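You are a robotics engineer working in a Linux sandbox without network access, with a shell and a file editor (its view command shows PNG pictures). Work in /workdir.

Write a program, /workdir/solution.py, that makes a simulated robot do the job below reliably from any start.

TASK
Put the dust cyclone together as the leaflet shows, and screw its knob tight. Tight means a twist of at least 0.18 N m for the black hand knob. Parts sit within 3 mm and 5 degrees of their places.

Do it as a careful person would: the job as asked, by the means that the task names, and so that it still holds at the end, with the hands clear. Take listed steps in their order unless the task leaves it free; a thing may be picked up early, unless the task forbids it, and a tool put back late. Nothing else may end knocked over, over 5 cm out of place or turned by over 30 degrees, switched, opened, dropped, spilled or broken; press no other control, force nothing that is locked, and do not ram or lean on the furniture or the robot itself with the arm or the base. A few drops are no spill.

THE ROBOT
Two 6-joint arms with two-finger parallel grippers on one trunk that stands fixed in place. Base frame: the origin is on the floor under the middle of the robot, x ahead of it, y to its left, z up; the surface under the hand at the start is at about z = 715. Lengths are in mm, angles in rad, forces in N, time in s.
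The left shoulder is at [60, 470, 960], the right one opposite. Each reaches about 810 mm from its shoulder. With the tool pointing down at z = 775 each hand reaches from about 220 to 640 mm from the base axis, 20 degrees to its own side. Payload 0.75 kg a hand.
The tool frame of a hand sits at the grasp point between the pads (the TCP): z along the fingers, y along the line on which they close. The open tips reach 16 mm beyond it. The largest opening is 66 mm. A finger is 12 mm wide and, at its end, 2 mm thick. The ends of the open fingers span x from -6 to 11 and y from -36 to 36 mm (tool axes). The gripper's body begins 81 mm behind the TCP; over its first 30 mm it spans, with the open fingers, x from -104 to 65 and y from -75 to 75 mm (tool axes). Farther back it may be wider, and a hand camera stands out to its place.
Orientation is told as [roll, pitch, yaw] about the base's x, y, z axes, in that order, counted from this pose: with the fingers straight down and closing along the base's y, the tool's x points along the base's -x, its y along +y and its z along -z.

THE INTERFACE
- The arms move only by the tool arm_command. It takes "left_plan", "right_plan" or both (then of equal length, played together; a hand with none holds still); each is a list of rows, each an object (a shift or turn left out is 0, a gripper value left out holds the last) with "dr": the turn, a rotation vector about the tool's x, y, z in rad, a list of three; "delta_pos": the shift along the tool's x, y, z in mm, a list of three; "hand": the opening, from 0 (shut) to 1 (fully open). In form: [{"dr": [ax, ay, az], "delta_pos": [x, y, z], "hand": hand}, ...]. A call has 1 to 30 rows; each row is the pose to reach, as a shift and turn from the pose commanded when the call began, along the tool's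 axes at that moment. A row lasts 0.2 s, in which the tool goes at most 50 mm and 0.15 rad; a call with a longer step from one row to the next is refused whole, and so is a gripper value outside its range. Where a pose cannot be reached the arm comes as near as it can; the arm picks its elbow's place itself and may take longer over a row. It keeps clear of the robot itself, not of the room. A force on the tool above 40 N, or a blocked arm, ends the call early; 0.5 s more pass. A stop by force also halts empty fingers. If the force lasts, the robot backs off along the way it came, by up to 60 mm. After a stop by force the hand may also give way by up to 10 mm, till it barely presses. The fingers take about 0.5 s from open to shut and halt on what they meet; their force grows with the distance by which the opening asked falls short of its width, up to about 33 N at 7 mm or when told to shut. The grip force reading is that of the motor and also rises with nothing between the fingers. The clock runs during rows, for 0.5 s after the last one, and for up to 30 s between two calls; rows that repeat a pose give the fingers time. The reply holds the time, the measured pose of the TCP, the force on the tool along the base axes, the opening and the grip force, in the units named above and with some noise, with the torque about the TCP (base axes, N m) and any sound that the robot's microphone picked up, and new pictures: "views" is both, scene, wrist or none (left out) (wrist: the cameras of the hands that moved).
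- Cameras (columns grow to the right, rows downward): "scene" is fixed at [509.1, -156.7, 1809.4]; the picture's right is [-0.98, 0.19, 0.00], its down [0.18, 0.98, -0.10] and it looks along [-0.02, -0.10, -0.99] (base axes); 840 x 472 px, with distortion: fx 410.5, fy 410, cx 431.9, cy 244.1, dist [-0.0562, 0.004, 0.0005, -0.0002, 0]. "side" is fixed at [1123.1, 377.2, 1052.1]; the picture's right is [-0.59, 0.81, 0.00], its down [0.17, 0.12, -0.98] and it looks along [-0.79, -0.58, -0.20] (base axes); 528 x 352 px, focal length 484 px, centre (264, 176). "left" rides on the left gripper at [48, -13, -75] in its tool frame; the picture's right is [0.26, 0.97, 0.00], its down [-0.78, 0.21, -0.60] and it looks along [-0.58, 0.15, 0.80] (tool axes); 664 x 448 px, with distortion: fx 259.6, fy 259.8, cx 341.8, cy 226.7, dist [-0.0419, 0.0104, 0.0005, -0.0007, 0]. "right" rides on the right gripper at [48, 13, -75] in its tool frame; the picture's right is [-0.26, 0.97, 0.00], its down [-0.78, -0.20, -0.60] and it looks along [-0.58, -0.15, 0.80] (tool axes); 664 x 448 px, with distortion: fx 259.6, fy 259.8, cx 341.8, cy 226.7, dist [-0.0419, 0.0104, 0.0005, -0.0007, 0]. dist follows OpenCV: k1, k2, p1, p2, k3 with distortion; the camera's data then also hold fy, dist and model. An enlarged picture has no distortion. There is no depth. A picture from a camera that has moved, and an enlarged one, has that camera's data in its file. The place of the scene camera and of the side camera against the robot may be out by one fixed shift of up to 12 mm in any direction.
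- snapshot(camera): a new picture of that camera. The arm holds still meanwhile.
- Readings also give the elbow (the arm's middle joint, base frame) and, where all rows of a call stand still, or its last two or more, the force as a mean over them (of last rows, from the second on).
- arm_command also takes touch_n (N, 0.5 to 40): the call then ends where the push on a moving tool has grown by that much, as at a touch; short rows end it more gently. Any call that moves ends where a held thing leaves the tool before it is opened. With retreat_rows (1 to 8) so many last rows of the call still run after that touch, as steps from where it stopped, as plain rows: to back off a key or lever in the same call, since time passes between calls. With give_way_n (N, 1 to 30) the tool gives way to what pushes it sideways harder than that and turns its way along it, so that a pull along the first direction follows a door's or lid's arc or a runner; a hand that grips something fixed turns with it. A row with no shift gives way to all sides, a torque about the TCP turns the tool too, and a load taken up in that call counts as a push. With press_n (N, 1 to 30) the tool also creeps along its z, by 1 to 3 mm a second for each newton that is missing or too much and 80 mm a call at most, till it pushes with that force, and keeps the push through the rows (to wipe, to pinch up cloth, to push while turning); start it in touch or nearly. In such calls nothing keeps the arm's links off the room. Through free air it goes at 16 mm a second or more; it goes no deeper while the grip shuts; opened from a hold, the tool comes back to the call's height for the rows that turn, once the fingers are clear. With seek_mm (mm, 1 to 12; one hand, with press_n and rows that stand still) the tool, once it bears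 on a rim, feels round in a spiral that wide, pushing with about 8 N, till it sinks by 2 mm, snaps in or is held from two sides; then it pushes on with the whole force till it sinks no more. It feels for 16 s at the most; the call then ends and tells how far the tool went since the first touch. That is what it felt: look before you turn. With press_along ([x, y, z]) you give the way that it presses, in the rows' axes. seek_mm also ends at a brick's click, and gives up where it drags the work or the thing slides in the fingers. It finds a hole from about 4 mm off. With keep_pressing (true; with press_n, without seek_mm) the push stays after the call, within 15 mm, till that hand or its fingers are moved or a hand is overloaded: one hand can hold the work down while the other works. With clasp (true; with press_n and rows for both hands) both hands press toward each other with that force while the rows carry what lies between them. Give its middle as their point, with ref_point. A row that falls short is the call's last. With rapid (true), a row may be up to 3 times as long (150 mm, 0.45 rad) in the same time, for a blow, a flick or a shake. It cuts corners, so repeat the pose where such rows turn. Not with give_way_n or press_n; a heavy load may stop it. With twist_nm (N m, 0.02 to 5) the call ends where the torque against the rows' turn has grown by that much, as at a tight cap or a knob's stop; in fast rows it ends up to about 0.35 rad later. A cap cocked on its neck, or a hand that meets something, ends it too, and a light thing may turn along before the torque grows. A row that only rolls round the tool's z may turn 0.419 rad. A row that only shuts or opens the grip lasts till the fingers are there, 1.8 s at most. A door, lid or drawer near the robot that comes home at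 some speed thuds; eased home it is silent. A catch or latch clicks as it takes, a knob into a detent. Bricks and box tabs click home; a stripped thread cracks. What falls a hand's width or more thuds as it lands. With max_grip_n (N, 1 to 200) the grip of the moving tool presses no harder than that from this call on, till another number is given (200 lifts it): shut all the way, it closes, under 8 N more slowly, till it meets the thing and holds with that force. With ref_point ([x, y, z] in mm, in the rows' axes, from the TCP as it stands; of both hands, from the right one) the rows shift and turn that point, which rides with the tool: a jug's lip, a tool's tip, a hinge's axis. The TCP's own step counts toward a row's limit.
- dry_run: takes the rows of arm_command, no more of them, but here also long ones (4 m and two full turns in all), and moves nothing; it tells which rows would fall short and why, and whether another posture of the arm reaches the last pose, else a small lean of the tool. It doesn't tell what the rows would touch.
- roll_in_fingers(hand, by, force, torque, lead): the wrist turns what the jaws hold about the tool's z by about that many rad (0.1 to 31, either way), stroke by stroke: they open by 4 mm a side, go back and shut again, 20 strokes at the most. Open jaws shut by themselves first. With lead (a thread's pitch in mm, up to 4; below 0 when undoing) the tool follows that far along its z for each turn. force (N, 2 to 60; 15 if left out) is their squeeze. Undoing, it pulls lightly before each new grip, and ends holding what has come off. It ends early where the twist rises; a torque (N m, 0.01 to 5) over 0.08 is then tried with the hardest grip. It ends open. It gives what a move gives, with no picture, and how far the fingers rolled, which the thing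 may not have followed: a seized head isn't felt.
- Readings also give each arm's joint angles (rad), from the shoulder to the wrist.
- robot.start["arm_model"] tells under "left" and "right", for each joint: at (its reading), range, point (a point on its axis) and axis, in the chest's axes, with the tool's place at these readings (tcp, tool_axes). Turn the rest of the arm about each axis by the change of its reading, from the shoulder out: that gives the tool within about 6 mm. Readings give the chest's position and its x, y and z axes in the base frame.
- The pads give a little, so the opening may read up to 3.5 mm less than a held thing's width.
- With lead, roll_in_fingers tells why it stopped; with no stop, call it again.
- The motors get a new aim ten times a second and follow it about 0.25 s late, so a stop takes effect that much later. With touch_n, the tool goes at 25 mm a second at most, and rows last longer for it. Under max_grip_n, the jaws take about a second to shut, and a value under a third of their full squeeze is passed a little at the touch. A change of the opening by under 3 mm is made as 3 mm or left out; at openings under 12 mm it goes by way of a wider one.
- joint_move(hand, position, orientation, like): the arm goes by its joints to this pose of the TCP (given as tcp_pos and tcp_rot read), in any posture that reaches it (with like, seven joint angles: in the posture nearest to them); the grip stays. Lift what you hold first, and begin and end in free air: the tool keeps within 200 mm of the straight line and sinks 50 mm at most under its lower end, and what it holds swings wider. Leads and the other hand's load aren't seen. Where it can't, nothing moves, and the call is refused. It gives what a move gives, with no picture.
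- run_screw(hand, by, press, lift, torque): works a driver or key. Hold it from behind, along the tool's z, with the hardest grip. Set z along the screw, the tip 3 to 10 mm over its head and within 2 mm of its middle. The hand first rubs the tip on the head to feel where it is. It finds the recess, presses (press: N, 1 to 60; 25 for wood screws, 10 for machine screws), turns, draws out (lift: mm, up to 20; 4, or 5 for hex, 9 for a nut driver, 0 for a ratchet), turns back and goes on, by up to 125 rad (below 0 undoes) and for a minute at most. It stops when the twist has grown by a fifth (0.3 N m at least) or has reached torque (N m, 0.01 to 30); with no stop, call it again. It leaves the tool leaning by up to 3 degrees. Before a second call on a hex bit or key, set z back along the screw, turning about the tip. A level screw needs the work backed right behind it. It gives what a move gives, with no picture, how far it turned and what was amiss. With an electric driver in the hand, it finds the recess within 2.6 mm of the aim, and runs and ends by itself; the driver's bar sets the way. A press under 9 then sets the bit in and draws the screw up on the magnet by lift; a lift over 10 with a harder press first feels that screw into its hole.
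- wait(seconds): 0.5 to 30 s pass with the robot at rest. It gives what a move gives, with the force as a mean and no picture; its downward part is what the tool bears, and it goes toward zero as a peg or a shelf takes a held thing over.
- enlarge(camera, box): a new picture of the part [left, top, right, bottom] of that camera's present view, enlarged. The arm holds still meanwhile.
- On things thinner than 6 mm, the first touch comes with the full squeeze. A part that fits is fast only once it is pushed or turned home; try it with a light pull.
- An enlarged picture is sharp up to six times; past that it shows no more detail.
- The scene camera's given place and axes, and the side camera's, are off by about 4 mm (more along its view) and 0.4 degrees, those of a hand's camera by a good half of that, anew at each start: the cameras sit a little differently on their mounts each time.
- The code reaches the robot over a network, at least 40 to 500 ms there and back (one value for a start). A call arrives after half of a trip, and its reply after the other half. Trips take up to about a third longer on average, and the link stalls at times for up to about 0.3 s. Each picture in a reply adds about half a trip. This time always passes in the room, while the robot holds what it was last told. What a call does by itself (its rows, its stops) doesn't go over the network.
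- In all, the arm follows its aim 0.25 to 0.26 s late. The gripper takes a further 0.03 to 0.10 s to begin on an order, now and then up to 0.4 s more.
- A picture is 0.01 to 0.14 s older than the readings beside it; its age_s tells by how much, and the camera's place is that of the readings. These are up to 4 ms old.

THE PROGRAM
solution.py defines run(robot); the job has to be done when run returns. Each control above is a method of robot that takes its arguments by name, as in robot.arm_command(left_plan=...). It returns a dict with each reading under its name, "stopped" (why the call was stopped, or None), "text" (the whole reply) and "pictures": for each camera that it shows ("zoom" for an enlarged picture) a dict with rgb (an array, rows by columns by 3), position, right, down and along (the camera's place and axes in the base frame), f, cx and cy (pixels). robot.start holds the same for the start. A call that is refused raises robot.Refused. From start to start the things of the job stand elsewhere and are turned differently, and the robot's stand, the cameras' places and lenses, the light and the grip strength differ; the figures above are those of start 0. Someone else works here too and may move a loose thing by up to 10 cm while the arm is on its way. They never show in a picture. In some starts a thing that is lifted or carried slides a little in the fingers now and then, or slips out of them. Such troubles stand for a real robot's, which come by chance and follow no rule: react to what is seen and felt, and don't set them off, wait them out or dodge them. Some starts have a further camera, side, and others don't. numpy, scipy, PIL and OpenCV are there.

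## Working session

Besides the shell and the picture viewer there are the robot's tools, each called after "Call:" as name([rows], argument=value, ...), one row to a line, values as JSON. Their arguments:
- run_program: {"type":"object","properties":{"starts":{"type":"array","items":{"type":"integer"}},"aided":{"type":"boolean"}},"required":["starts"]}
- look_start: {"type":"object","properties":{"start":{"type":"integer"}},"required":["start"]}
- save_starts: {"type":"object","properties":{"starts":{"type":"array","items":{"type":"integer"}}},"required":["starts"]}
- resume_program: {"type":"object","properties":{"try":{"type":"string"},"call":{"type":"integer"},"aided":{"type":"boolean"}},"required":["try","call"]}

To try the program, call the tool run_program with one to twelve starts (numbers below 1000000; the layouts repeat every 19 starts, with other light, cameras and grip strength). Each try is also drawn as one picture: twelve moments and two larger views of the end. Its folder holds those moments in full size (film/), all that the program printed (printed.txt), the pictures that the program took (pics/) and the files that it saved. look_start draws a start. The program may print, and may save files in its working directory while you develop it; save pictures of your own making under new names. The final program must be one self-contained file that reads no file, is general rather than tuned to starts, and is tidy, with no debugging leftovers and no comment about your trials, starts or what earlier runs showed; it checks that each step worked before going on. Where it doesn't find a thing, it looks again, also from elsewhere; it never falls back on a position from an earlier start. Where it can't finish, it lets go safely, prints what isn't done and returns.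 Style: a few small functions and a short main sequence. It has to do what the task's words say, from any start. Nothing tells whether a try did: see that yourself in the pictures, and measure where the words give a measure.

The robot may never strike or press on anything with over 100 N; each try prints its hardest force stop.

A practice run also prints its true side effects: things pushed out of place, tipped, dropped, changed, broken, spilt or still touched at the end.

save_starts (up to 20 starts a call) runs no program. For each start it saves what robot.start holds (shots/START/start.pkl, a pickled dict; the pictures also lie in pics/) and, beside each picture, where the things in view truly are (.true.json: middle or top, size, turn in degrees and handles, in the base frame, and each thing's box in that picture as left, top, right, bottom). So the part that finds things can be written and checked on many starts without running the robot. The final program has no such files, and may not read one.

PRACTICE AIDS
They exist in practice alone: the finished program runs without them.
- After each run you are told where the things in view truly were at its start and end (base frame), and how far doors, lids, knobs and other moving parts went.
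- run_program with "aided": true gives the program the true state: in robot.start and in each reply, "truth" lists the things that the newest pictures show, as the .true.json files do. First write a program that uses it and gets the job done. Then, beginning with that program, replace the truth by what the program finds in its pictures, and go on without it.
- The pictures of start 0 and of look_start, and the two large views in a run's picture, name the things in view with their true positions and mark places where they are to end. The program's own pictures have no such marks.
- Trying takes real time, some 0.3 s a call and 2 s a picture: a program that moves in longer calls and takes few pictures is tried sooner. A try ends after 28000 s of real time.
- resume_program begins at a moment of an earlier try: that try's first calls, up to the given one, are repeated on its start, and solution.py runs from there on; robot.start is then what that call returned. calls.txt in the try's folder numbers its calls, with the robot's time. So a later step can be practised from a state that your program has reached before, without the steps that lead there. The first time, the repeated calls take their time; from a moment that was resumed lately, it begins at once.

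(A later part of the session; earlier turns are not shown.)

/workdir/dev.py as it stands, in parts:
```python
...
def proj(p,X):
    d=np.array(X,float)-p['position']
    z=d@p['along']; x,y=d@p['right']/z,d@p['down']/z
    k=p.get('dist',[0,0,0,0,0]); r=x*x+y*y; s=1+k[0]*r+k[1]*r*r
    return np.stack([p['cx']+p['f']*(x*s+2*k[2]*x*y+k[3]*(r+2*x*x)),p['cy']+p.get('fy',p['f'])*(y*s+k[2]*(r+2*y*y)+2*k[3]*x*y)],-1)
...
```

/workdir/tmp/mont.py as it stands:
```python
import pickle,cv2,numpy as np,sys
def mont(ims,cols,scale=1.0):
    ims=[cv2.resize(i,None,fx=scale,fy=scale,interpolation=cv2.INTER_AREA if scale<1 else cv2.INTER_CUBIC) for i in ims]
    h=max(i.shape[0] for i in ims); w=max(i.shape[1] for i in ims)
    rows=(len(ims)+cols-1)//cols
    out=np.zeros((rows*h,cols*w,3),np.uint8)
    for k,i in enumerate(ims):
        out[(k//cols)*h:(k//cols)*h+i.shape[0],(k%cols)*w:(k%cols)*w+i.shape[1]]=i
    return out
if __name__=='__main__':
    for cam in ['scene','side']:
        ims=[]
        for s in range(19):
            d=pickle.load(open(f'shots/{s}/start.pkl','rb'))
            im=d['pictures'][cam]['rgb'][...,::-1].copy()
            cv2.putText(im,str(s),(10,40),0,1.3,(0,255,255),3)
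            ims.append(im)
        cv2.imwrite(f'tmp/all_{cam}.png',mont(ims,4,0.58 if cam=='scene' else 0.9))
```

View /workdir/tmp/a.png

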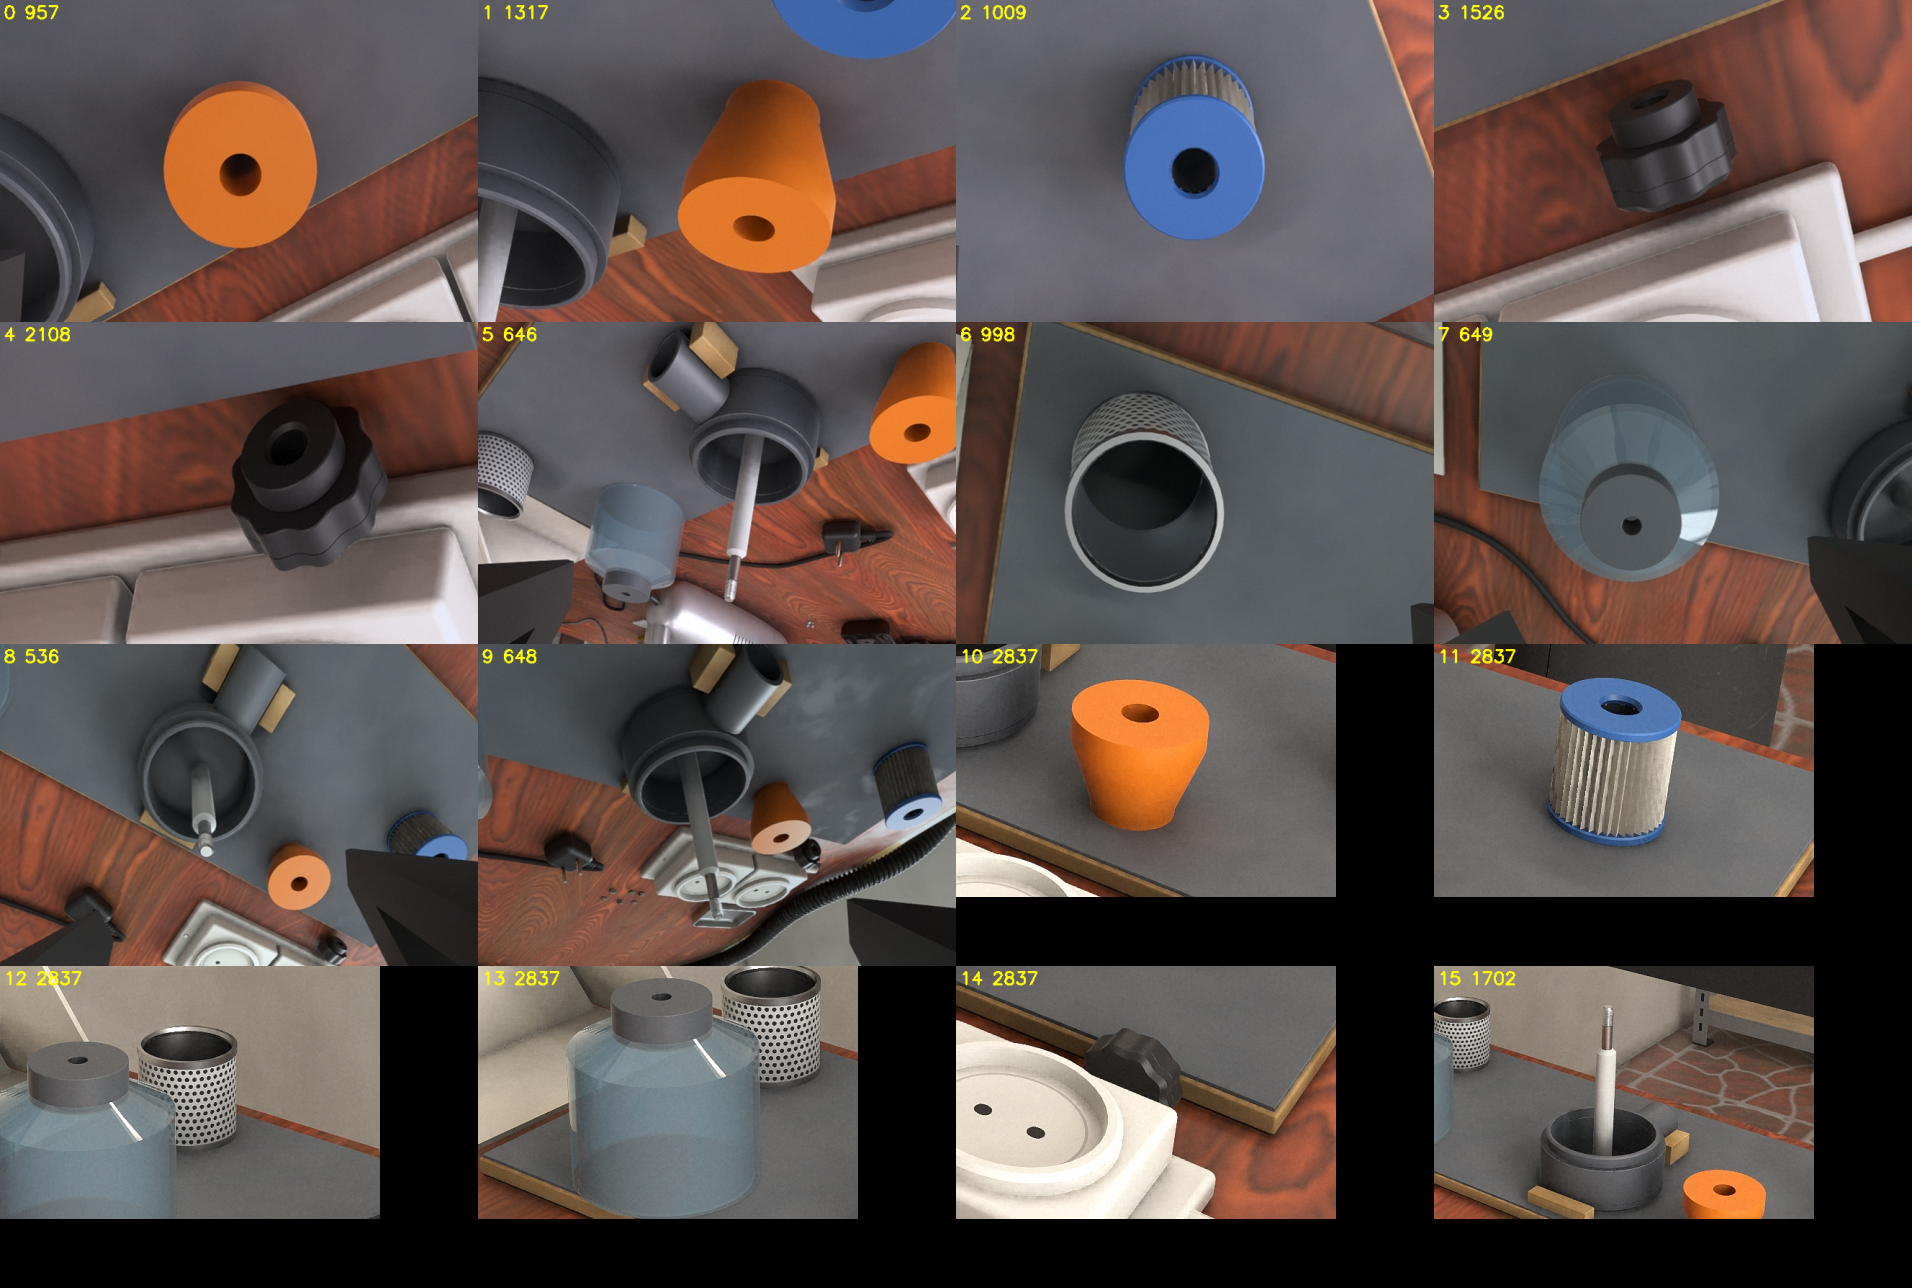

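View /workdir/tmp/b.png

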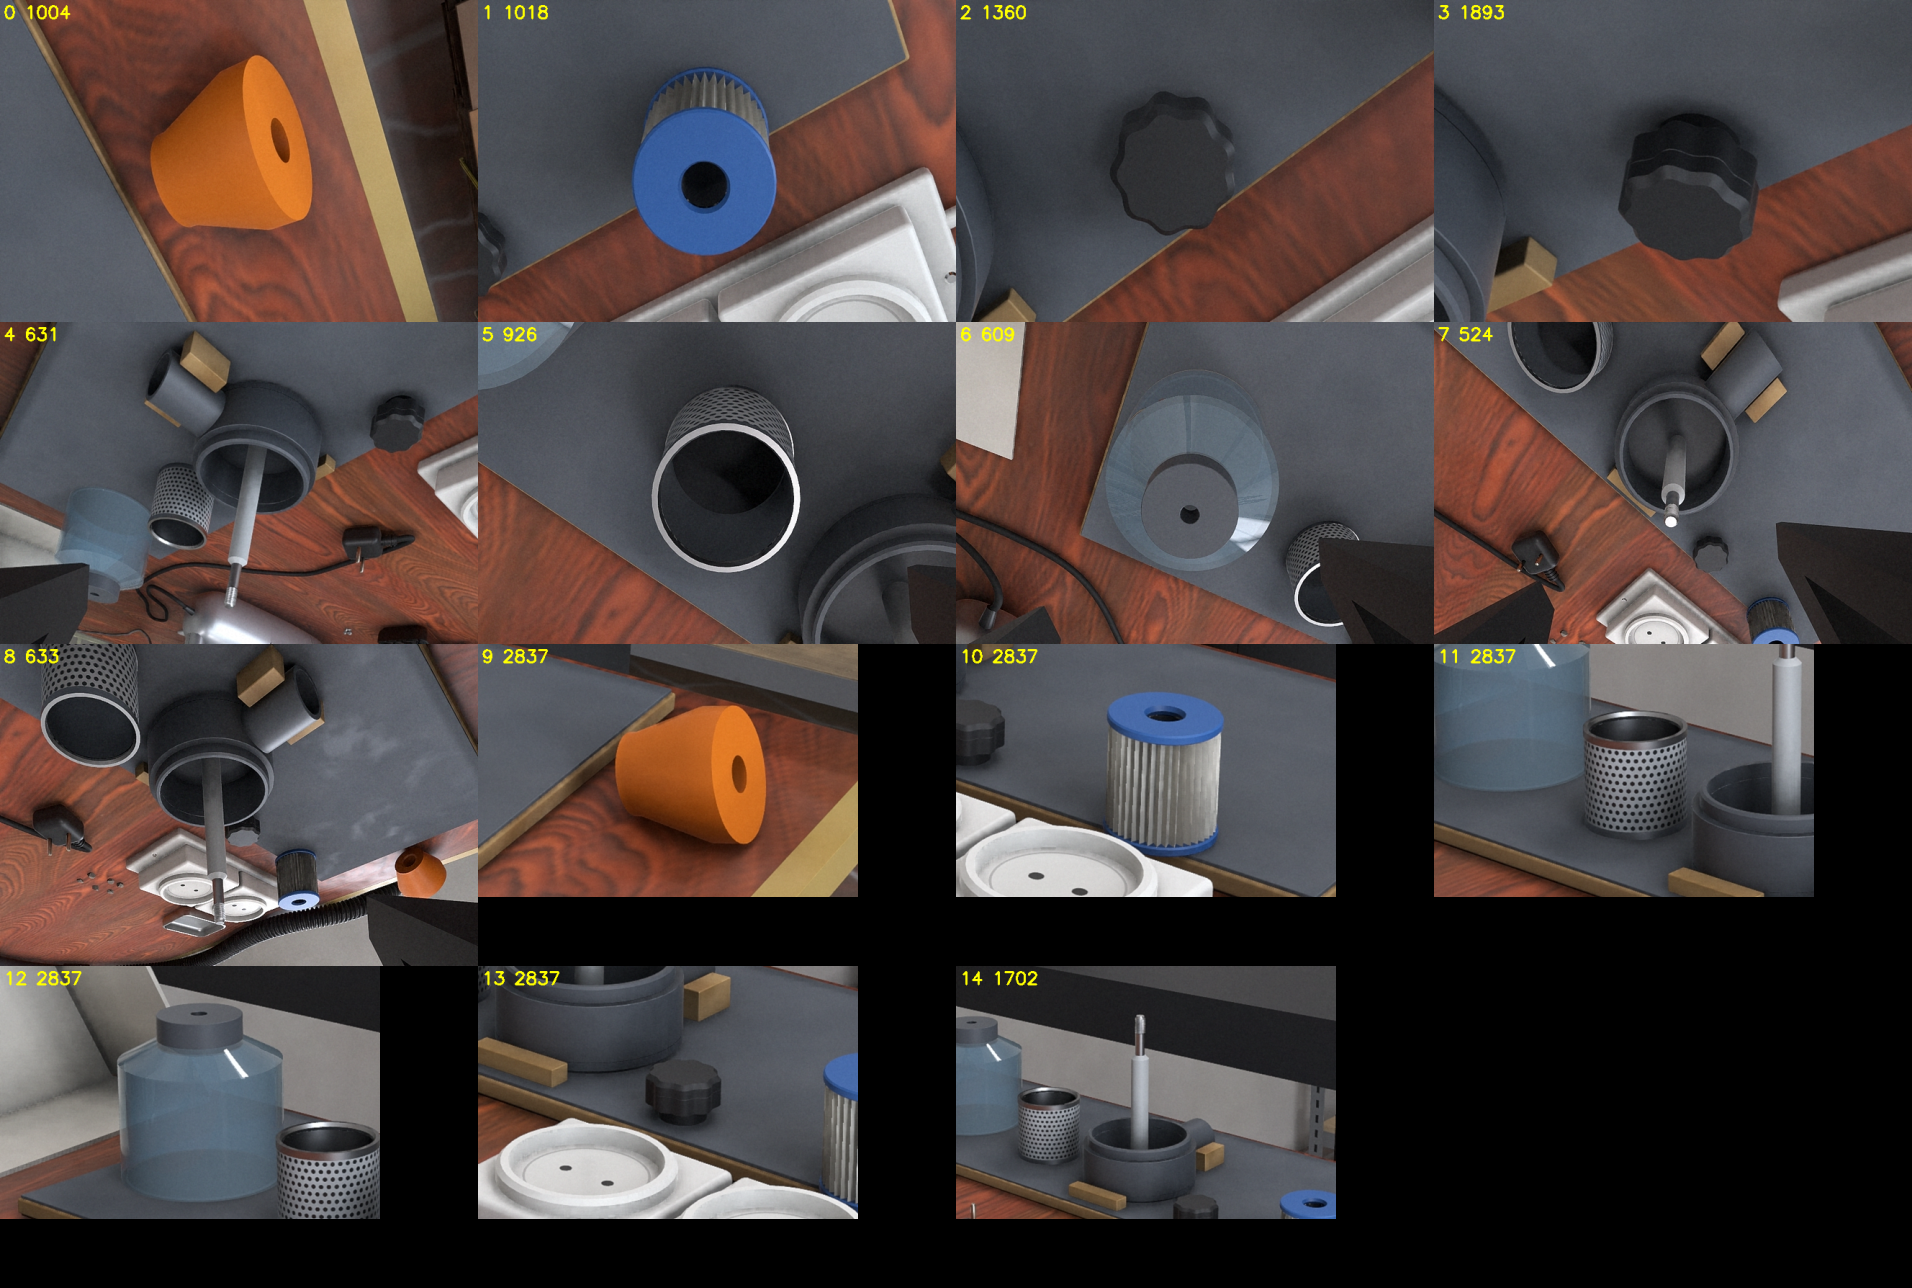

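```bash
cd /workdir; cat > vis.py <<'E'
import numpy as np, cv2
from scipy.spatial.transform import Rotation as Rot
from dev import proj
def unit(v): return v/np.linalg.norm(v,axis=-1,keepdims=True)
def frame(a):
    x=unit(np.cross([0.1,1,0.2] if abs(a[1])<.8 else [1,0,0],a)); return np.c_[x,np.cross(a,x),a]
class Shape:
    def __init__(s,prof,soft=(),solid=None):
        s.prof=np.array(prof,float); s.soft=soft
        m=np.zeros((1000,400),np.uint8)
        cv2.fillPoly(m,[np.int32((np.array(solid if solid is not None else prof)*5+[0,50])*16)],1,shift=4)
        s.mask=cv2.erode(m,np.ones((3,3),np.uint8))
    def edges(s,eye,step=2.0):
        "returns idx0,idx1,frac,angle so that shape can vary"
        out=[]; n=len(s.prof); rho=np.hypot(*eye[:2]); phi=np.arctan2(eye[1],eye[0])
        for i,(r,h) in enumerate(s.prof):
            if r>0 and i not in s.soft:
                k=int(np.clip(2*np.pi*r/step,20,90)); 
                out+=[(i,i,0,a,0) for a in np.arange(k)*2*np.pi/k]
            j=(i+1)%n; r2,h2=s.prof[j]
            if h2>h and min(r,r2)>0:
                c=(r+(eye[2]-h)*(r2-r)/(h2-h))/rho
                k=int(np.hypot(r2-r,h2-h)/step)
                if abs(c)<1: out+=[(i,j,(m+.5)/k,phi+sg*np.arccos(c),1) for m in range(k) for sg in(-1,1)]
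        E=np.array(out); P,T=s.pts(E)
        d=unit(eye-P); Q=P[:,None]+d[:,None]*np.arange(.7,130,1.)[:,None]
        ri=np.minimum(np.hypot(Q[...,0],Q[...,1])*5+.5,399).astype(int); hi=np.clip(Q[...,2]*5+50.5,0,999).astype(int)
        return E[~s.mask[hi,ri].any(1)]
    def pts(s,E,prof=None):
        prof=s.prof if prof is None else prof
        a=prof[E[:,0].astype(int)]; b=prof[E[:,1].astype(int)]; q=a+(b-a)*E[:,2:3]; c,sn=np.cos(E[:,3]),np.sin(E[:,3])
        d=b-a
        T=np.where(E[:,4:5]>0,np.c_[d[:,0]*c,d[:,0]*sn,d[:,1]],np.c_[-sn,c,0*c])
        return np.c_[q[:,0]*c,q[:,0]*sn,q[:,1]],unit(T)
def prep(pic,sig=1.0):
    return cv2.GaussianBlur(np.log(pic['rgb'].astype(np.float32)+25),(0,0),sig)
def field(pic,sig):
    im=prep(pic,sig); gx=cv2.Sobel(im,-1,1,0)/8; gy=cv2.Sobel(im,-1,0,1)/8
    m=(gx*gx+gy*gy).sum(2)+(0.03/sig)**2
    return cv2.GaussianBlur(np.dstack([(gx*gx-gy*gy).sum(2)/m,2*(gx*gy).sum(2)/m]),(0,0),sig*.6)
def outline(pic,sh,p,a):
    F=frame(a); E=sh.edges(F.T@(pic['position']-p)); P,T=sh.pts(E); X=P@F.T+p
    u=proj(pic,X); t=unit(proj(pic,X+.1*T@F.T)-u); h,w=pic['rgb'].shape[:2]
    ok=(u>3).all(1)&(u[:,0]<w-4)&(u[:,1]<h-4)
    return E[ok],X[ok],u[ok],np.c_[-t[ok,1],t[ok,0]]
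def search(pic,fld,sh,p,a,R):
    E,X,u,n=outline(pic,sh,p,a)
    o=np.floor(u.min(0)).astype(int); ui=np.round(u-o).astype(int); T=np.zeros((ui[:,1].max()+1,ui[:,0].max()+1,2),np.float32)
    np.add.at(T,(ui[:,1],ui[:,0]),np.c_[n[:,0]**2-n[:,1]**2,2*n[:,0]*n[:,1]]/len(u))
    B=cv2.copyMakeBorder(fld,R+2,R+2,R+2,R+2,0)[o[1]+2:o[1]+2+T.shape[0]+2*R,o[0]+2:o[0]+2+T.shape[1]+2*R]
    S=cv2.matchTemplate(B,T,cv2.TM_CCORR); _,v,_,l=cv2.minMaxLoc(S)
    c=X.mean(0); d=c-pic['position']; z=d@pic['along']
    d2=d+z/pic['f']*((l[0]-R)*pic['right']+(l[1]-R)*pic['down'])
    return v,p+unit(d2)*np.linalg.norm(d)-d
def match(im,u,n,sig):
    K=int(np.ceil(2.5*sig))+2; k=np.arange(-K,K+1.); t=np.c_[n[:,1],-n[:,0]]
    g=sum(cv2.remap(im,np.float32(u[:,None]+n[:,None]*k[:,None]+t[:,None]*j),None,cv2.INTER_LINEAR,borderMode=cv2.BORDER_REPLICATE) for j in(-2,-1,0,1,2))/5
    g=np.linalg.norm(g[:,2:]-g[:,:-2],axis=2)/2; k=k[2:-2]
    l,m,r=g[:,:-2],g[:,1:-1],g[:,2:]
    off=k+(l-r)/(2*np.minimum(l+r-2*m,-1e-9))
    w=np.where((m>=l)&(m>r),m*m/(m*m+.02**2),0)
    i=np.argmax(w*np.exp(-.5*np.clip(off/sig,-9,9)**2),1); j=np.arange(len(u))
    return np.where(w[j,i]>0,off[j,i],0),w[j,i]
def fit(pic,sh,p,a,sigs=(5,4,3,2,2,1.5,1.2,1,1),stiff=3,im=None):
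    im=prep(pic,.8) if im is None else im; a0=a
    for sig in sigs:
        E,X,u,n=outline(pic,sh,p,a); e,w=match(im,u,n,sig); c=X.mean(0); F=frame(a)
        D=[np.eye(3)[i]+0*X for i in range(3)]+[np.cross(F[:,i],X-c) *.02 for i in range(2)]
        J=np.stack([((proj(pic,X+.1*d)-u)*n).sum(1)*10 for d in D],1)
        x=np.zeros(5); back=F[:,:2].T@np.cross(a,a0)/.02
        for it in range(5):
            W=w/(1+((e-J@x)/(.5*sig))**2)**2
            pr=np.array([1e-3,1e-3,1e-3,1/stiff**2,1/stiff**2])
            x=np.linalg.solve(J.T@(J*W[:,None])+np.diag(pr),J.T@(W*e)+pr*np.r_[0,0,0,back])
        Q=Rot.from_rotvec(F[:,:2]@x[3:]*.02).as_matrix(); p=c+x[:3]+Q@(p-c); a=Q@a
    return p,a,W.mean()
def draw(pic,sh,p,a,z=2,im=None,col=(0,255,0)):
    E,X,u,n=outline(pic,sh,p,a)
    im=np.uint8(255*(pic['rgb'][...,::-1]/255)**.65) if im is None else im
    im=cv2.resize(im,None,fx=z,fy=z,interpolation=cv2.INTER_CUBIC); U=(u+.5)*z-.5
    for q in U: cv2.circle(im,tuple(np.int32(q*16)),14,col,-1,cv2.LINE_AA,4)
    lo=np.maximum(U.min(0)-25,0).astype(int); hi=(U.max(0)+25).astype(int)
    return im[lo[1]:hi[1],lo[0]:hi[0]]
E
cat > shapes.py <<'E'
from vis import *
SHAPES={
'cone':Shape([(7.3,0),(16,0),(16,4),(27,34),(27,44),(7.3,44)],soft=(2,3)),
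'filter':Shape([(7.3,0),(23.5,0),(23.5,3),(22.5,3),(22.5,49),(23.5,49),(23.5,52),(8.5,52),(7.3,50.8)],soft=(3,4)),
'sleeve':Shape([(24.3,0),(27,0),(27,52),(24.3,52)]),
'dome':Shape([(44,0),(46,0),(46,66),(22,80),(22,94),(4.3,94),(4.3,78),(22,78),(44,64)],soft=(0,6,7,8),solid=[(4.3,80),(22,80),(22,94),(4.3,94)]),
'knob':Shape([(4.5,0),(11,0),(11,7),(16.2,7),(16.2,19.5),(15,21),(0,21),(0,12),(4,12)],soft=(7,8)),
'foot':Shape([(0,0),(46,0),(46,35),(43,35),(43,40),(41.5,42),(38.5,42),(38.5,5),(7,5),(7,111),(5.5,113),(3.6,113),(3.6,130),(4,130),(4,139),(3,140),(0,140)],soft=(3,13)),
}
NAMES={'cone':'orange cone','filter':'pleated filter','sleeve':'mesh sleeve','dome':'clear dome','knob':'black hand knob','foot':'cyclone foot'}
E
cat > tmp/calib0.py <<'E'
import sys; sys.path[:0]=['tmp','.']
from mont import *; from dev import *; from shapes import *
views=[]
for s in (16,13):
    for e in pickle.load(open(f'runs/004_start{s}/log.pkl','rb')):
        k=e['tag'][1].split()[-1]; t=e['T'][NAMES[k]]
        if t['tilt']>0: continue
        p=np.array(t['centre']); p[2]=727
        if k=='foot': p[0]+=19.5
        pic=e['z']; sh=SHAPES[k]; a=np.array([0,0,1.]); fld=field(pic,2.)
        d=p-pic['position']
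        best=max((search(pic,fld,sh,p+d*f,a,200) for f in np.arange(-.06,.061,.02)),key=lambda x:x[0])
        p2,a2,q=fit(pic,sh,best[1],a,sigs=(8,6,5,4,3,3,2,2,1.5,1.5))
        print(len(views),s,e['tag'],round(best[0],2),p2-p,np.degrees(a2[:2]),round(q,2))
        views.append(dict(k=k,pic=pic,p=p2,a=a2,tag=e['tag']))
pickle.dump(views,open('tmp/views.pkl','wb'))
def fitin(im,w,h):
    s=min(w/im.shape[1],h/im.shape[0]); return cv2.resize(im,None,fx=s,fy=s,interpolation=cv2.INTER_AREA)
cv2.imwrite('tmp/a.png',mont([fitin(draw(v['pic'],SHAPES[v['k']],v['p'],v['a']),320,320) for v in views],6))
E
python3 tmp/calib0.py
```

```text
0 16 ('left', 'orange cone', 5) 0.95 [-7.9  -0.01 -0.63] [2.22 1.27] 0.88
1 16 ('left', 'orange cone', 45) 0.82 [ 1.89 13.53 -4.14] [2.29 0.88] 0.47
2 16 ('left', 'pleated filter', 5) 0.84 [-6.26 -0.93 -5.26] [0.83 1.1 ] 0.43
3 16 ('left', 'cyclone foot', 45) 0.56 [ 6.47  8.75 -9.09] [0.62 1.64] 0.4
4 16 ('right', 'mesh sleeve', 5) 0.88 [  5.66 -15.13  -2.91] [-0.76  2.17] 0.47
5 16 ('right', 'clear dome', 5) 0.5 [  4.82 -15.99  -0.22] [-2.17  3.81] 0.28
6 16 ('right', 'cyclone foot', 5) 0.72 [ 11.47 -15.32 -17.78] [-1.4   1.93] 0.27
7 16 ('right', 'cyclone foot', 45) 0.59 [  3.4   -0.43 -13.09] [1.   0.38] 0.42
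8 16 ('side', 'orange cone', 0) 0.87 [ 5.27 -3.25  6.88] [-0.52 -0.09] 0.5
9 16 ('side', 'pleated filter', 0) 0.81 [-11.8   -9.14  -3.15] [ 0.49 -0.07] 0.56
10 16 ('side', 'mesh sleeve', 0) 0.58 [-50.2  -43.67 -21.99] [ 0.5  -0.45] 0.46
11 16 ('side', 'clear dome', 0) 0.39 [-1.92 -6.36  2.66] [0.65 0.48] 0.3
12 16 ('side', 'cyclone foot', 0) 0.62 [-10.57 -11.47  -2.52] [0.54 0.29] 0.4
13 13 ('left', 'pleated filter', 5) 0.9 [-6.66 -5.17  1.32] [1.18 1.38] 0.54
14 13 ('left', 'black hand knob', 5) 0.45 [-6.8  -3.93  0.97] [0.95 3.21] 0.22
15 13 ('left', 'black hand knob', 45) 0.53 [ 2.94  1.49 -1.36] [-2.12 -0.97] 0.23
16 13 ('left', 'cyclone foot', 45) 0.62 [0.2  2.56 0.65] [0.67 0.44] 0.45
17 13 ('right', 'mesh sleeve', 5) 0.74 [-6.27  5.45 -4.18] [ 1.66 -3.03] 0.47
18 13 ('right', 'clear dome', 5) 0.55 [-12.35   2.22  10.92] [ 1.46 -0.52] 0.37
19 13 ('right', 'cyclone foot', 5) 0.59 [ -5.71   6.14 -17.25] [-0.23 -1.4 ] 0.29
20 13 ('right', 'cyclone foot', 45) 0.47 [ 10.22  -0.81 -16.51] [ 0.06 -2.24] 0.27
21 13 ('side', 'pleated filter', 0) 0.77 [-13.29  -1.07  -4.68] [0.81 0.1 ] 0.5
22 13 ('side', 'mesh sleeve', 0) 0.65 [-3.95  3.64 -0.21] [0.24 0.17] 0.59
23 13 ('side', 'clear dome', 0) 0.46 [-7.44  0.08 -1.83] [0.59 0.14] 0.28
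24 13 ('side', 'black hand knob', 0) 0.54 [-5.6   2.21 -1.27] [-0.63 -0.12] 0.33
25 13 ('side', 'cyclone foot', 0) 0.55 [-14.64  -3.84  -4.59] [-0.49 -0.85] 0.38
```

View /workdir/tmp/a.png

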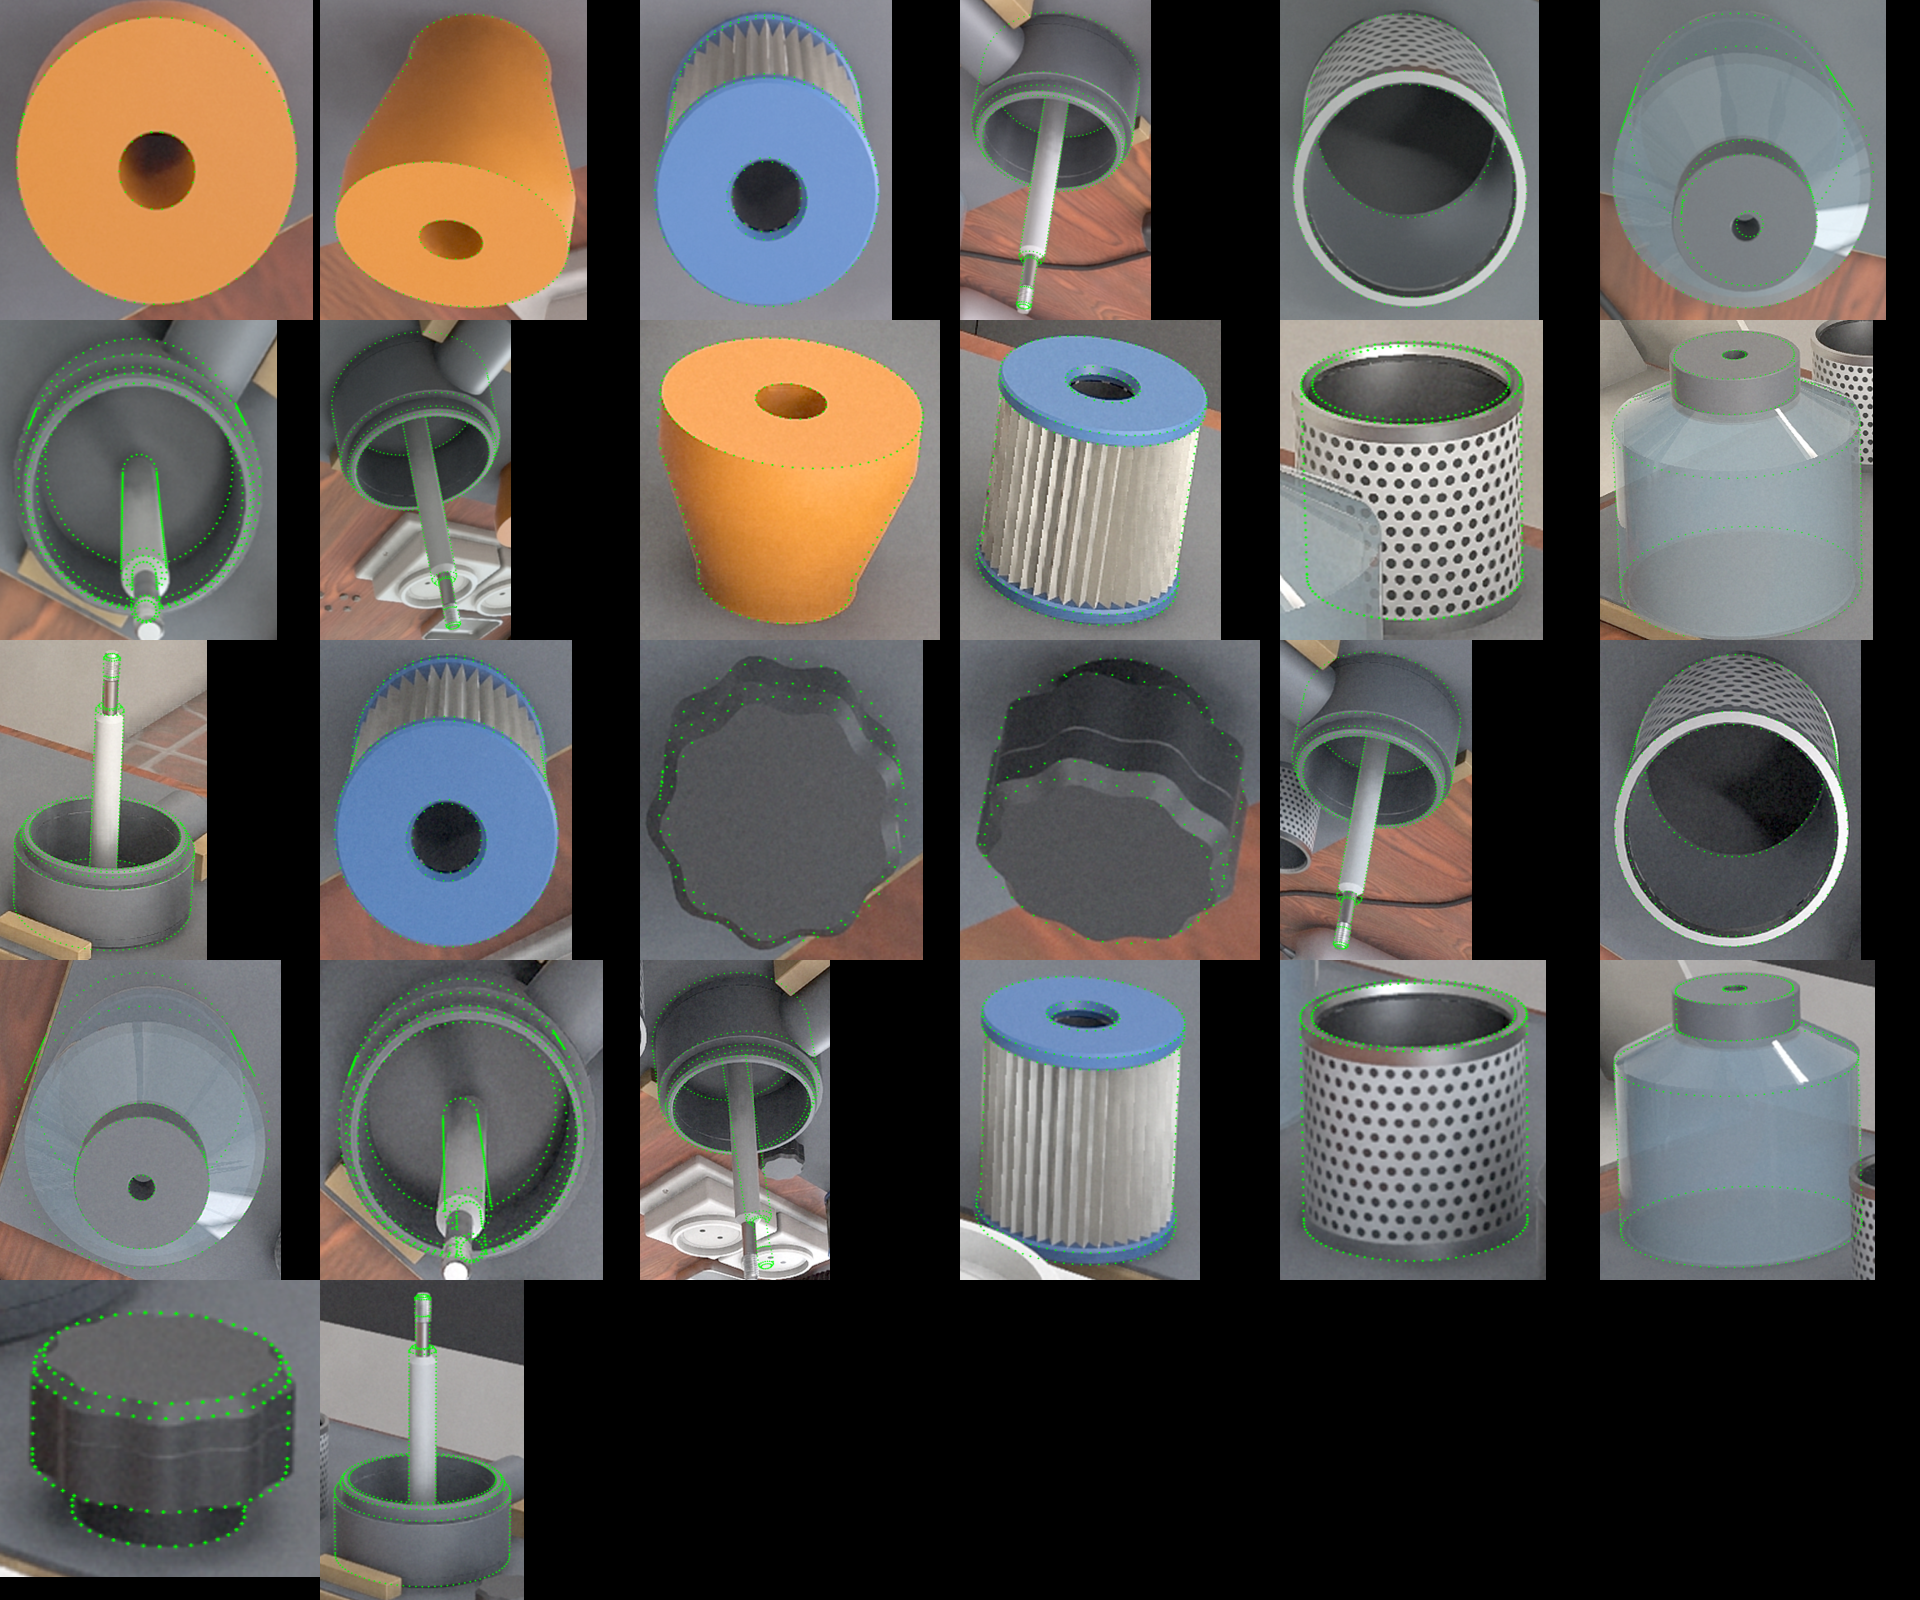

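```bash
cd /workdir; cat > tmp/rect.py <<'E'
import sys; sys.path[:0]=['tmp','.']
from mont import *; from dev import *; from shapes import *
def rect(pic,p,a,r,h0,h1,s,g=.6):
    e=unit(np.cross(a,pic['position']-p))
    x,h=np.meshgrid(np.arange(-r,r,1/s),np.arange(h1,h0,-1/s))
    u=proj(pic,p+x[...,None]*e+h[...,None]*a)
    im=cv2.remap(np.uint8(255*(pic['rgb'][...,::-1]/255)**g),np.float32(u),None,cv2.INTER_CUBIC)
    for k in range(-r//5*5,r,5):
        for hh in range(h0//5*5,h1,5): cv2.circle(im,(int((k+r)*s),int((h1-hh)*s)),2 if k%10==0 and hh%10==0 else 1,(0,255,0) if k else (0,0,255),-1)
    for hh in range(h0//10*10,h1,10): cv2.putText(im,str(hh),(2,int((h1-hh)*s)+4),0,.45,(0,0,255),1)
    return im
if __name__=='__main__':
    V=pickle.load(open('tmp/views.pkl','rb'))
    f=lambda i,*a: rect(V[i]['pic'],V[i]['p'],V[i]['a'],*a)
    cv2.imwrite('tmp/a.png',mont([f(8,32,-10,58,9),f(9,32,-10,62,9),f(22,32,-12,64,9),f(23,52,-15,102,6),f(12,52,-20,145,4.3),f(24,20,-7,28,15)],3))
E
python3 tmp/rect.py
```

```text
(no output)
```

View /workdir/tmp/a.png

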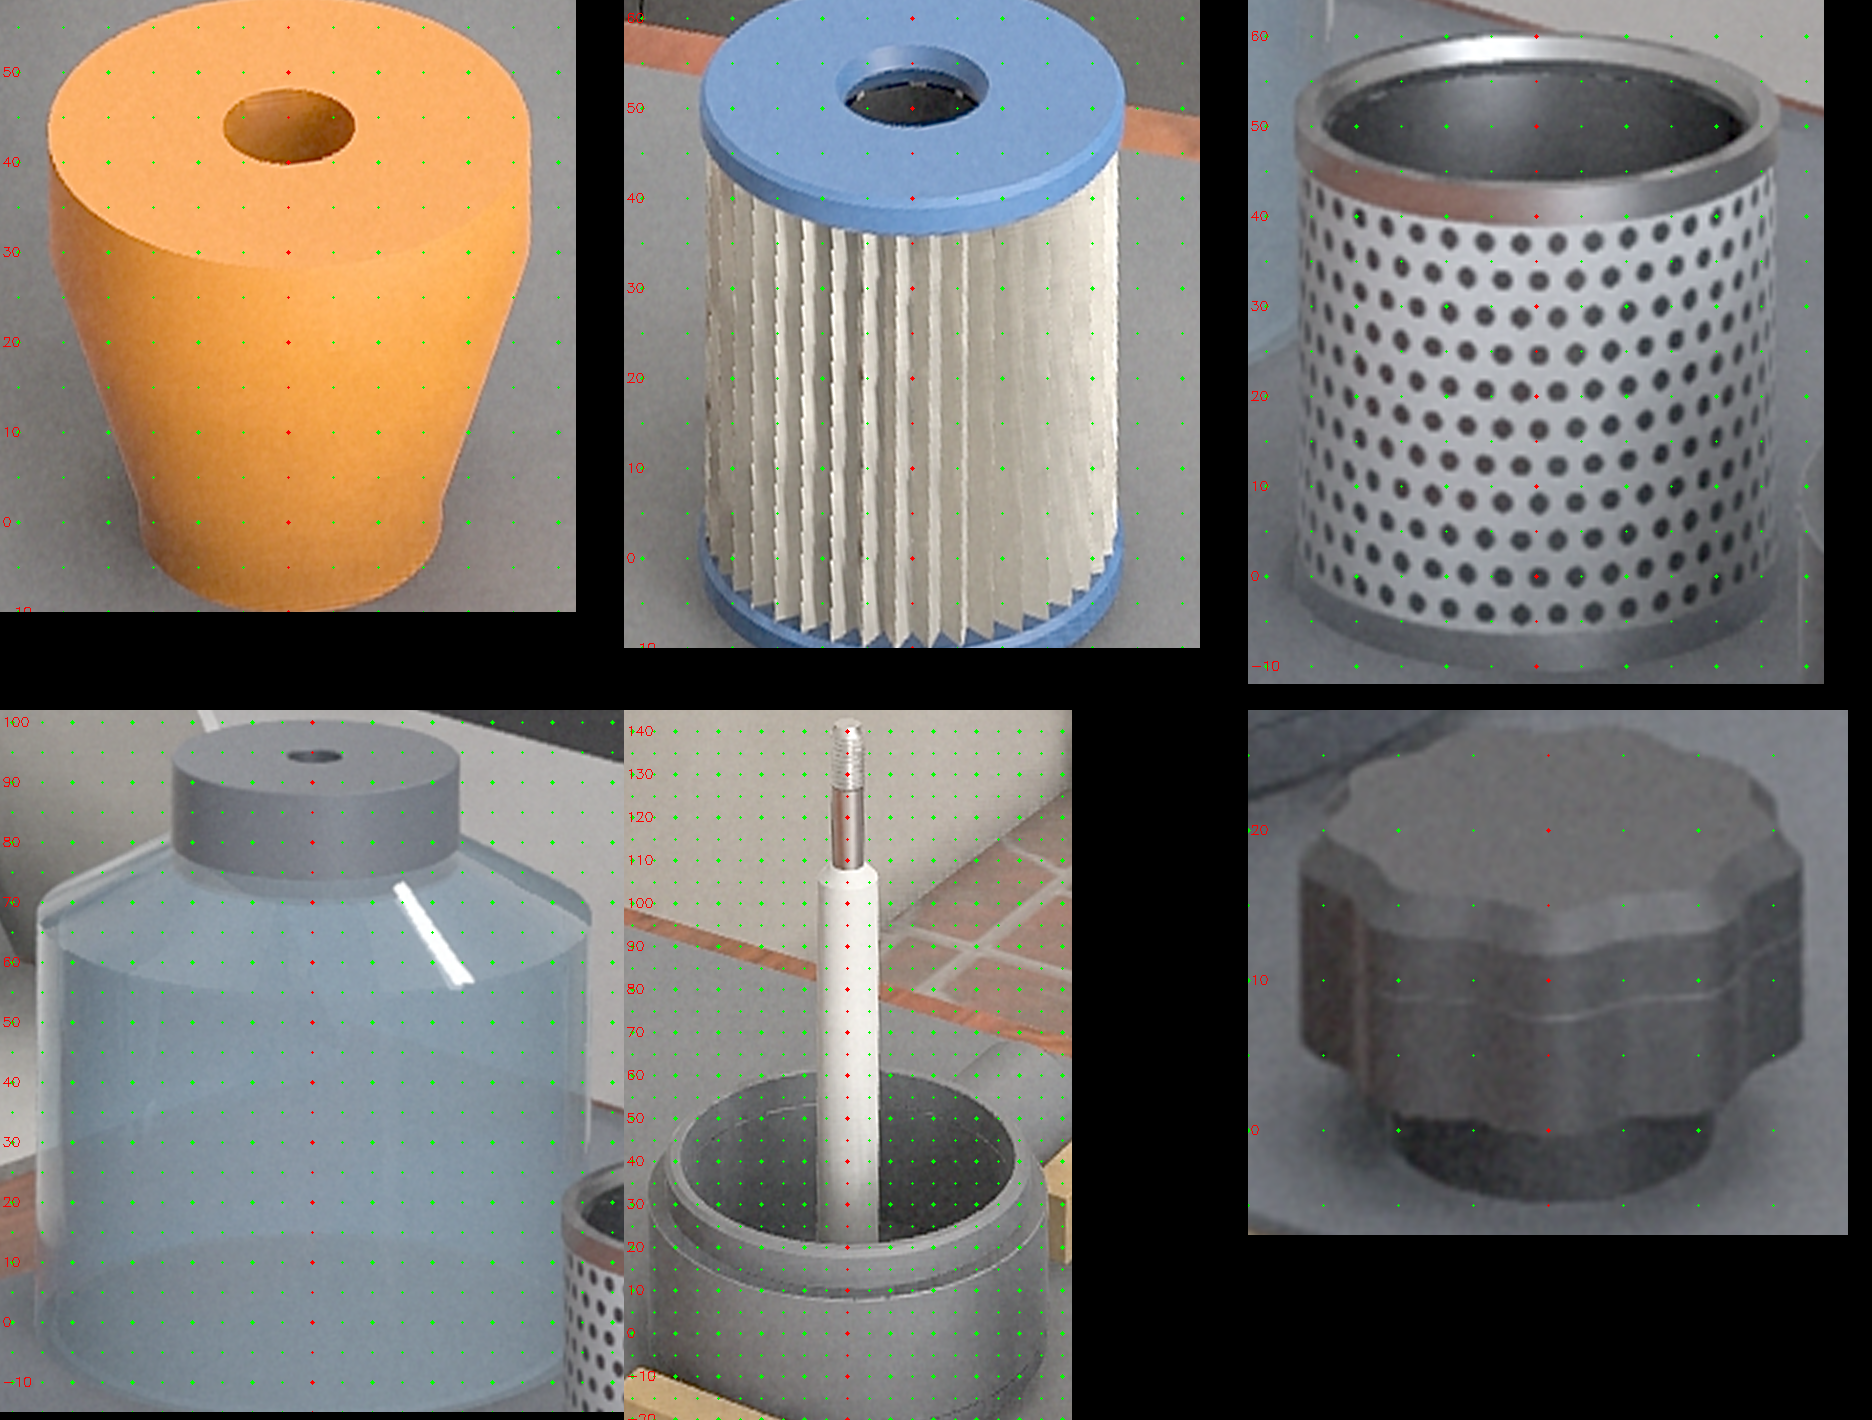

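```bash
cd /workdir; cat > tmp/calib1.py <<'E'
import sys; sys.path[:0]=['tmp','.']
from mont import *; from dev import *; from vis import *
from scipy.optimize import least_squares
DEF={
'cone':("[(a,0),(b,0),(b,c),(27,d),(27,H),(a,H)]",dict(a=7.3,b=17,c=3,d=31,H=44),dict(soft=(2,3))),
'filter':("[(a,0),(23.5,0),(23.5,b),(c,b),(c,H-b),(23.5,H-b),(23.5,H-d),(23.5-d,H),(e,H),(a,H-f)]",dict(a=7.3,b=3,c=23,d=.6,e=8.5,f=1.5,H=52),dict(soft=(3,4))),
'sleeve':("[(a,0),(b,0),(b,52),(c,52),(a,52-d)]",dict(a=24,b=27.3,c=24.7,d=2.5),{}),
'dome':("[(a,0),(46.5,0),(46.5,b),(c,d),(c,H),(e,H),(e,d),(c-1,d-1),(a,b-2)]",dict(a=43,b=68,c=24,d=80,e=4.5,H=94),dict(soft=(0,6,7,8),solid=[(4.5,80),(24,80),(24,94),(4.5,94)])),
'foot':("[(0,0),(46,0),(46,a),(b,a),(b,c),(d,e),(f,e),(f,g),(h,g),(h,i),(j,k),(l,k),(l,m),(n,H),(0,H)]",dict(a=33,b=42.5,c=39,d=41,e=41,f=38.5,g=5,h=7,i=104,j=5,k=107,l=3.8,m=138,n=3,H=140),dict(soft=(3,11))),
}
def fitin(im,w,h):
    s=min(w/im.shape[1],h/im.shape[0]); return cv2.resize(im,None,fx=s,fy=s,interpolation=cv2.INTER_AREA)
def calib(k,V,sigs=(4,3,3,2,2,1.5,1.5,1.2,1,1),DEF=DEF,init=True):
    expr,par,kw=DEF[k]; names=list(par); x=np.array(list(par.values()),float); x0=x.copy()
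    prof=lambda x:np.array(eval(expr,dict(zip(names,x))),float)
    sh=Shape(prof(x),**kw)
    for v in V:
        v['im']=prep(v['pic'],.8)
        if init:
            fld=field(v['pic'],1.5); d=v['p']-v['pic']['position']; res=[]
            for f in np.arange(-.06,.061,.02):
                b=search(v['pic'],fld,sh,v['p']+d*f,v['a'],40); res.append(fit(v['pic'],sh,b[1],v['a'],sigs=(8,6,4,3,2,2,1.5),im=v['im']))
            v['p'],v['a'],q=max(res,key=lambda r:r[2])
    for sig in sigs:
        sh=Shape(prof(x),**kw); M=[]
        for v in V:
            E,X,u,n=outline(v['pic'],sh,v['p'],v['a']); e,w=match(v['im'],u,n,sig); M.append((E,u+n*e[:,None],n,np.sqrt(w)))
        def pose(v,d):
            F=frame(v['a']); return v['p']+d[:3],Rot.from_rotvec(F[:,:2]@d[3:]*.02).as_matrix()@F
        def res(y):
            pr=prof(y[:len(x)]); out=[(y[:len(x)]-x0)*.3]
            for i,(v,(E,u,n,w)) in enumerate(zip(V,M)):
                d=y[len(x)+5*i:][:5]; p,F=pose(v,d); r=((proj(v['pic'],sh.pts(E,pr)[0]@F.T+p)-u)*n).sum(1)
                out+=[w*r/np.sqrt(1+(r/(.6*sig))**2),d[3:]*.1]
            return np.concatenate(out)
        y=least_squares(res,np.r_[x,np.zeros(5*len(V))],max_nfev=6).x; x=y[:len(x)]
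        for i,v in enumerate(V):
            v['p'],F=pose(v,y[len(x)+5*i:][:5]); v['a']=F[:,2]
    sh=Shape(prof(x),**kw)
    print(k,dict(zip(names,np.round(x,2).tolist())),[round(float(fit(v['pic'],sh,v['p'],v['a'],sigs=(1,),im=v['im'])[2]),2) for v in V])
    return sh
if __name__=='__main__':
    views=pickle.load(open('tmp/views.pkl','rb')); ims=[]
    for k in DEF:
        V=[v for i,v in enumerate(views) if v['k']==k and i!=10]; sh=calib(k,V)
        ims+=[fitin(draw(v['pic'],sh,v['p'],v['a']),390,440) for v in V if k in('foot','dome','sleeve')]
    cv2.imwrite('tmp/a.png',mont(ims,5))
E
time python3 tmp/calib1.py
```

```text
cone {'a': 7.35, 'b': 17.07, 'c': 2.83, 'd': 32.01, 'H': 43.86} [0.86, 0.77, 0.78]
filter {'a': 7.42, 'b': 2.72, 'c': 22.77, 'd': 0.74, 'e': 8.42, 'f': 2.15, 'H': 51.83} [0.56, 0.64, 0.57, 0.59]
sleeve {'a': 24.01, 'b': 26.95, 'c': 24.64, 'd': 2.29} [0.54, 0.57, 0.54]
dome {'a': 43.0, 'b': 68.73, 'c': 24.21, 'd': 80.85, 'e': 4.6, 'H': 94.91} [0.54, 0.53, 0.59, 0.51]
foot {'a': 32.68, 'b': 42.14, 'c': 40.29, 'd': 40.91, 'e': 41.28, 'f': 38.36, 'g': 5.39, 'h': 7.17, 'i': 104.64, 'j': 3.83, 'k': 107.79, 'l': 3.87, 'm': 137.2, 'n': 3.0, 'H': 139.72} [0.57, 0.53, 0.52, 0.5, 0.57, 0.25, 0.29, 0.43]
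real	0m19.526s
user	0m29.586s
sys	0m0.188s
```

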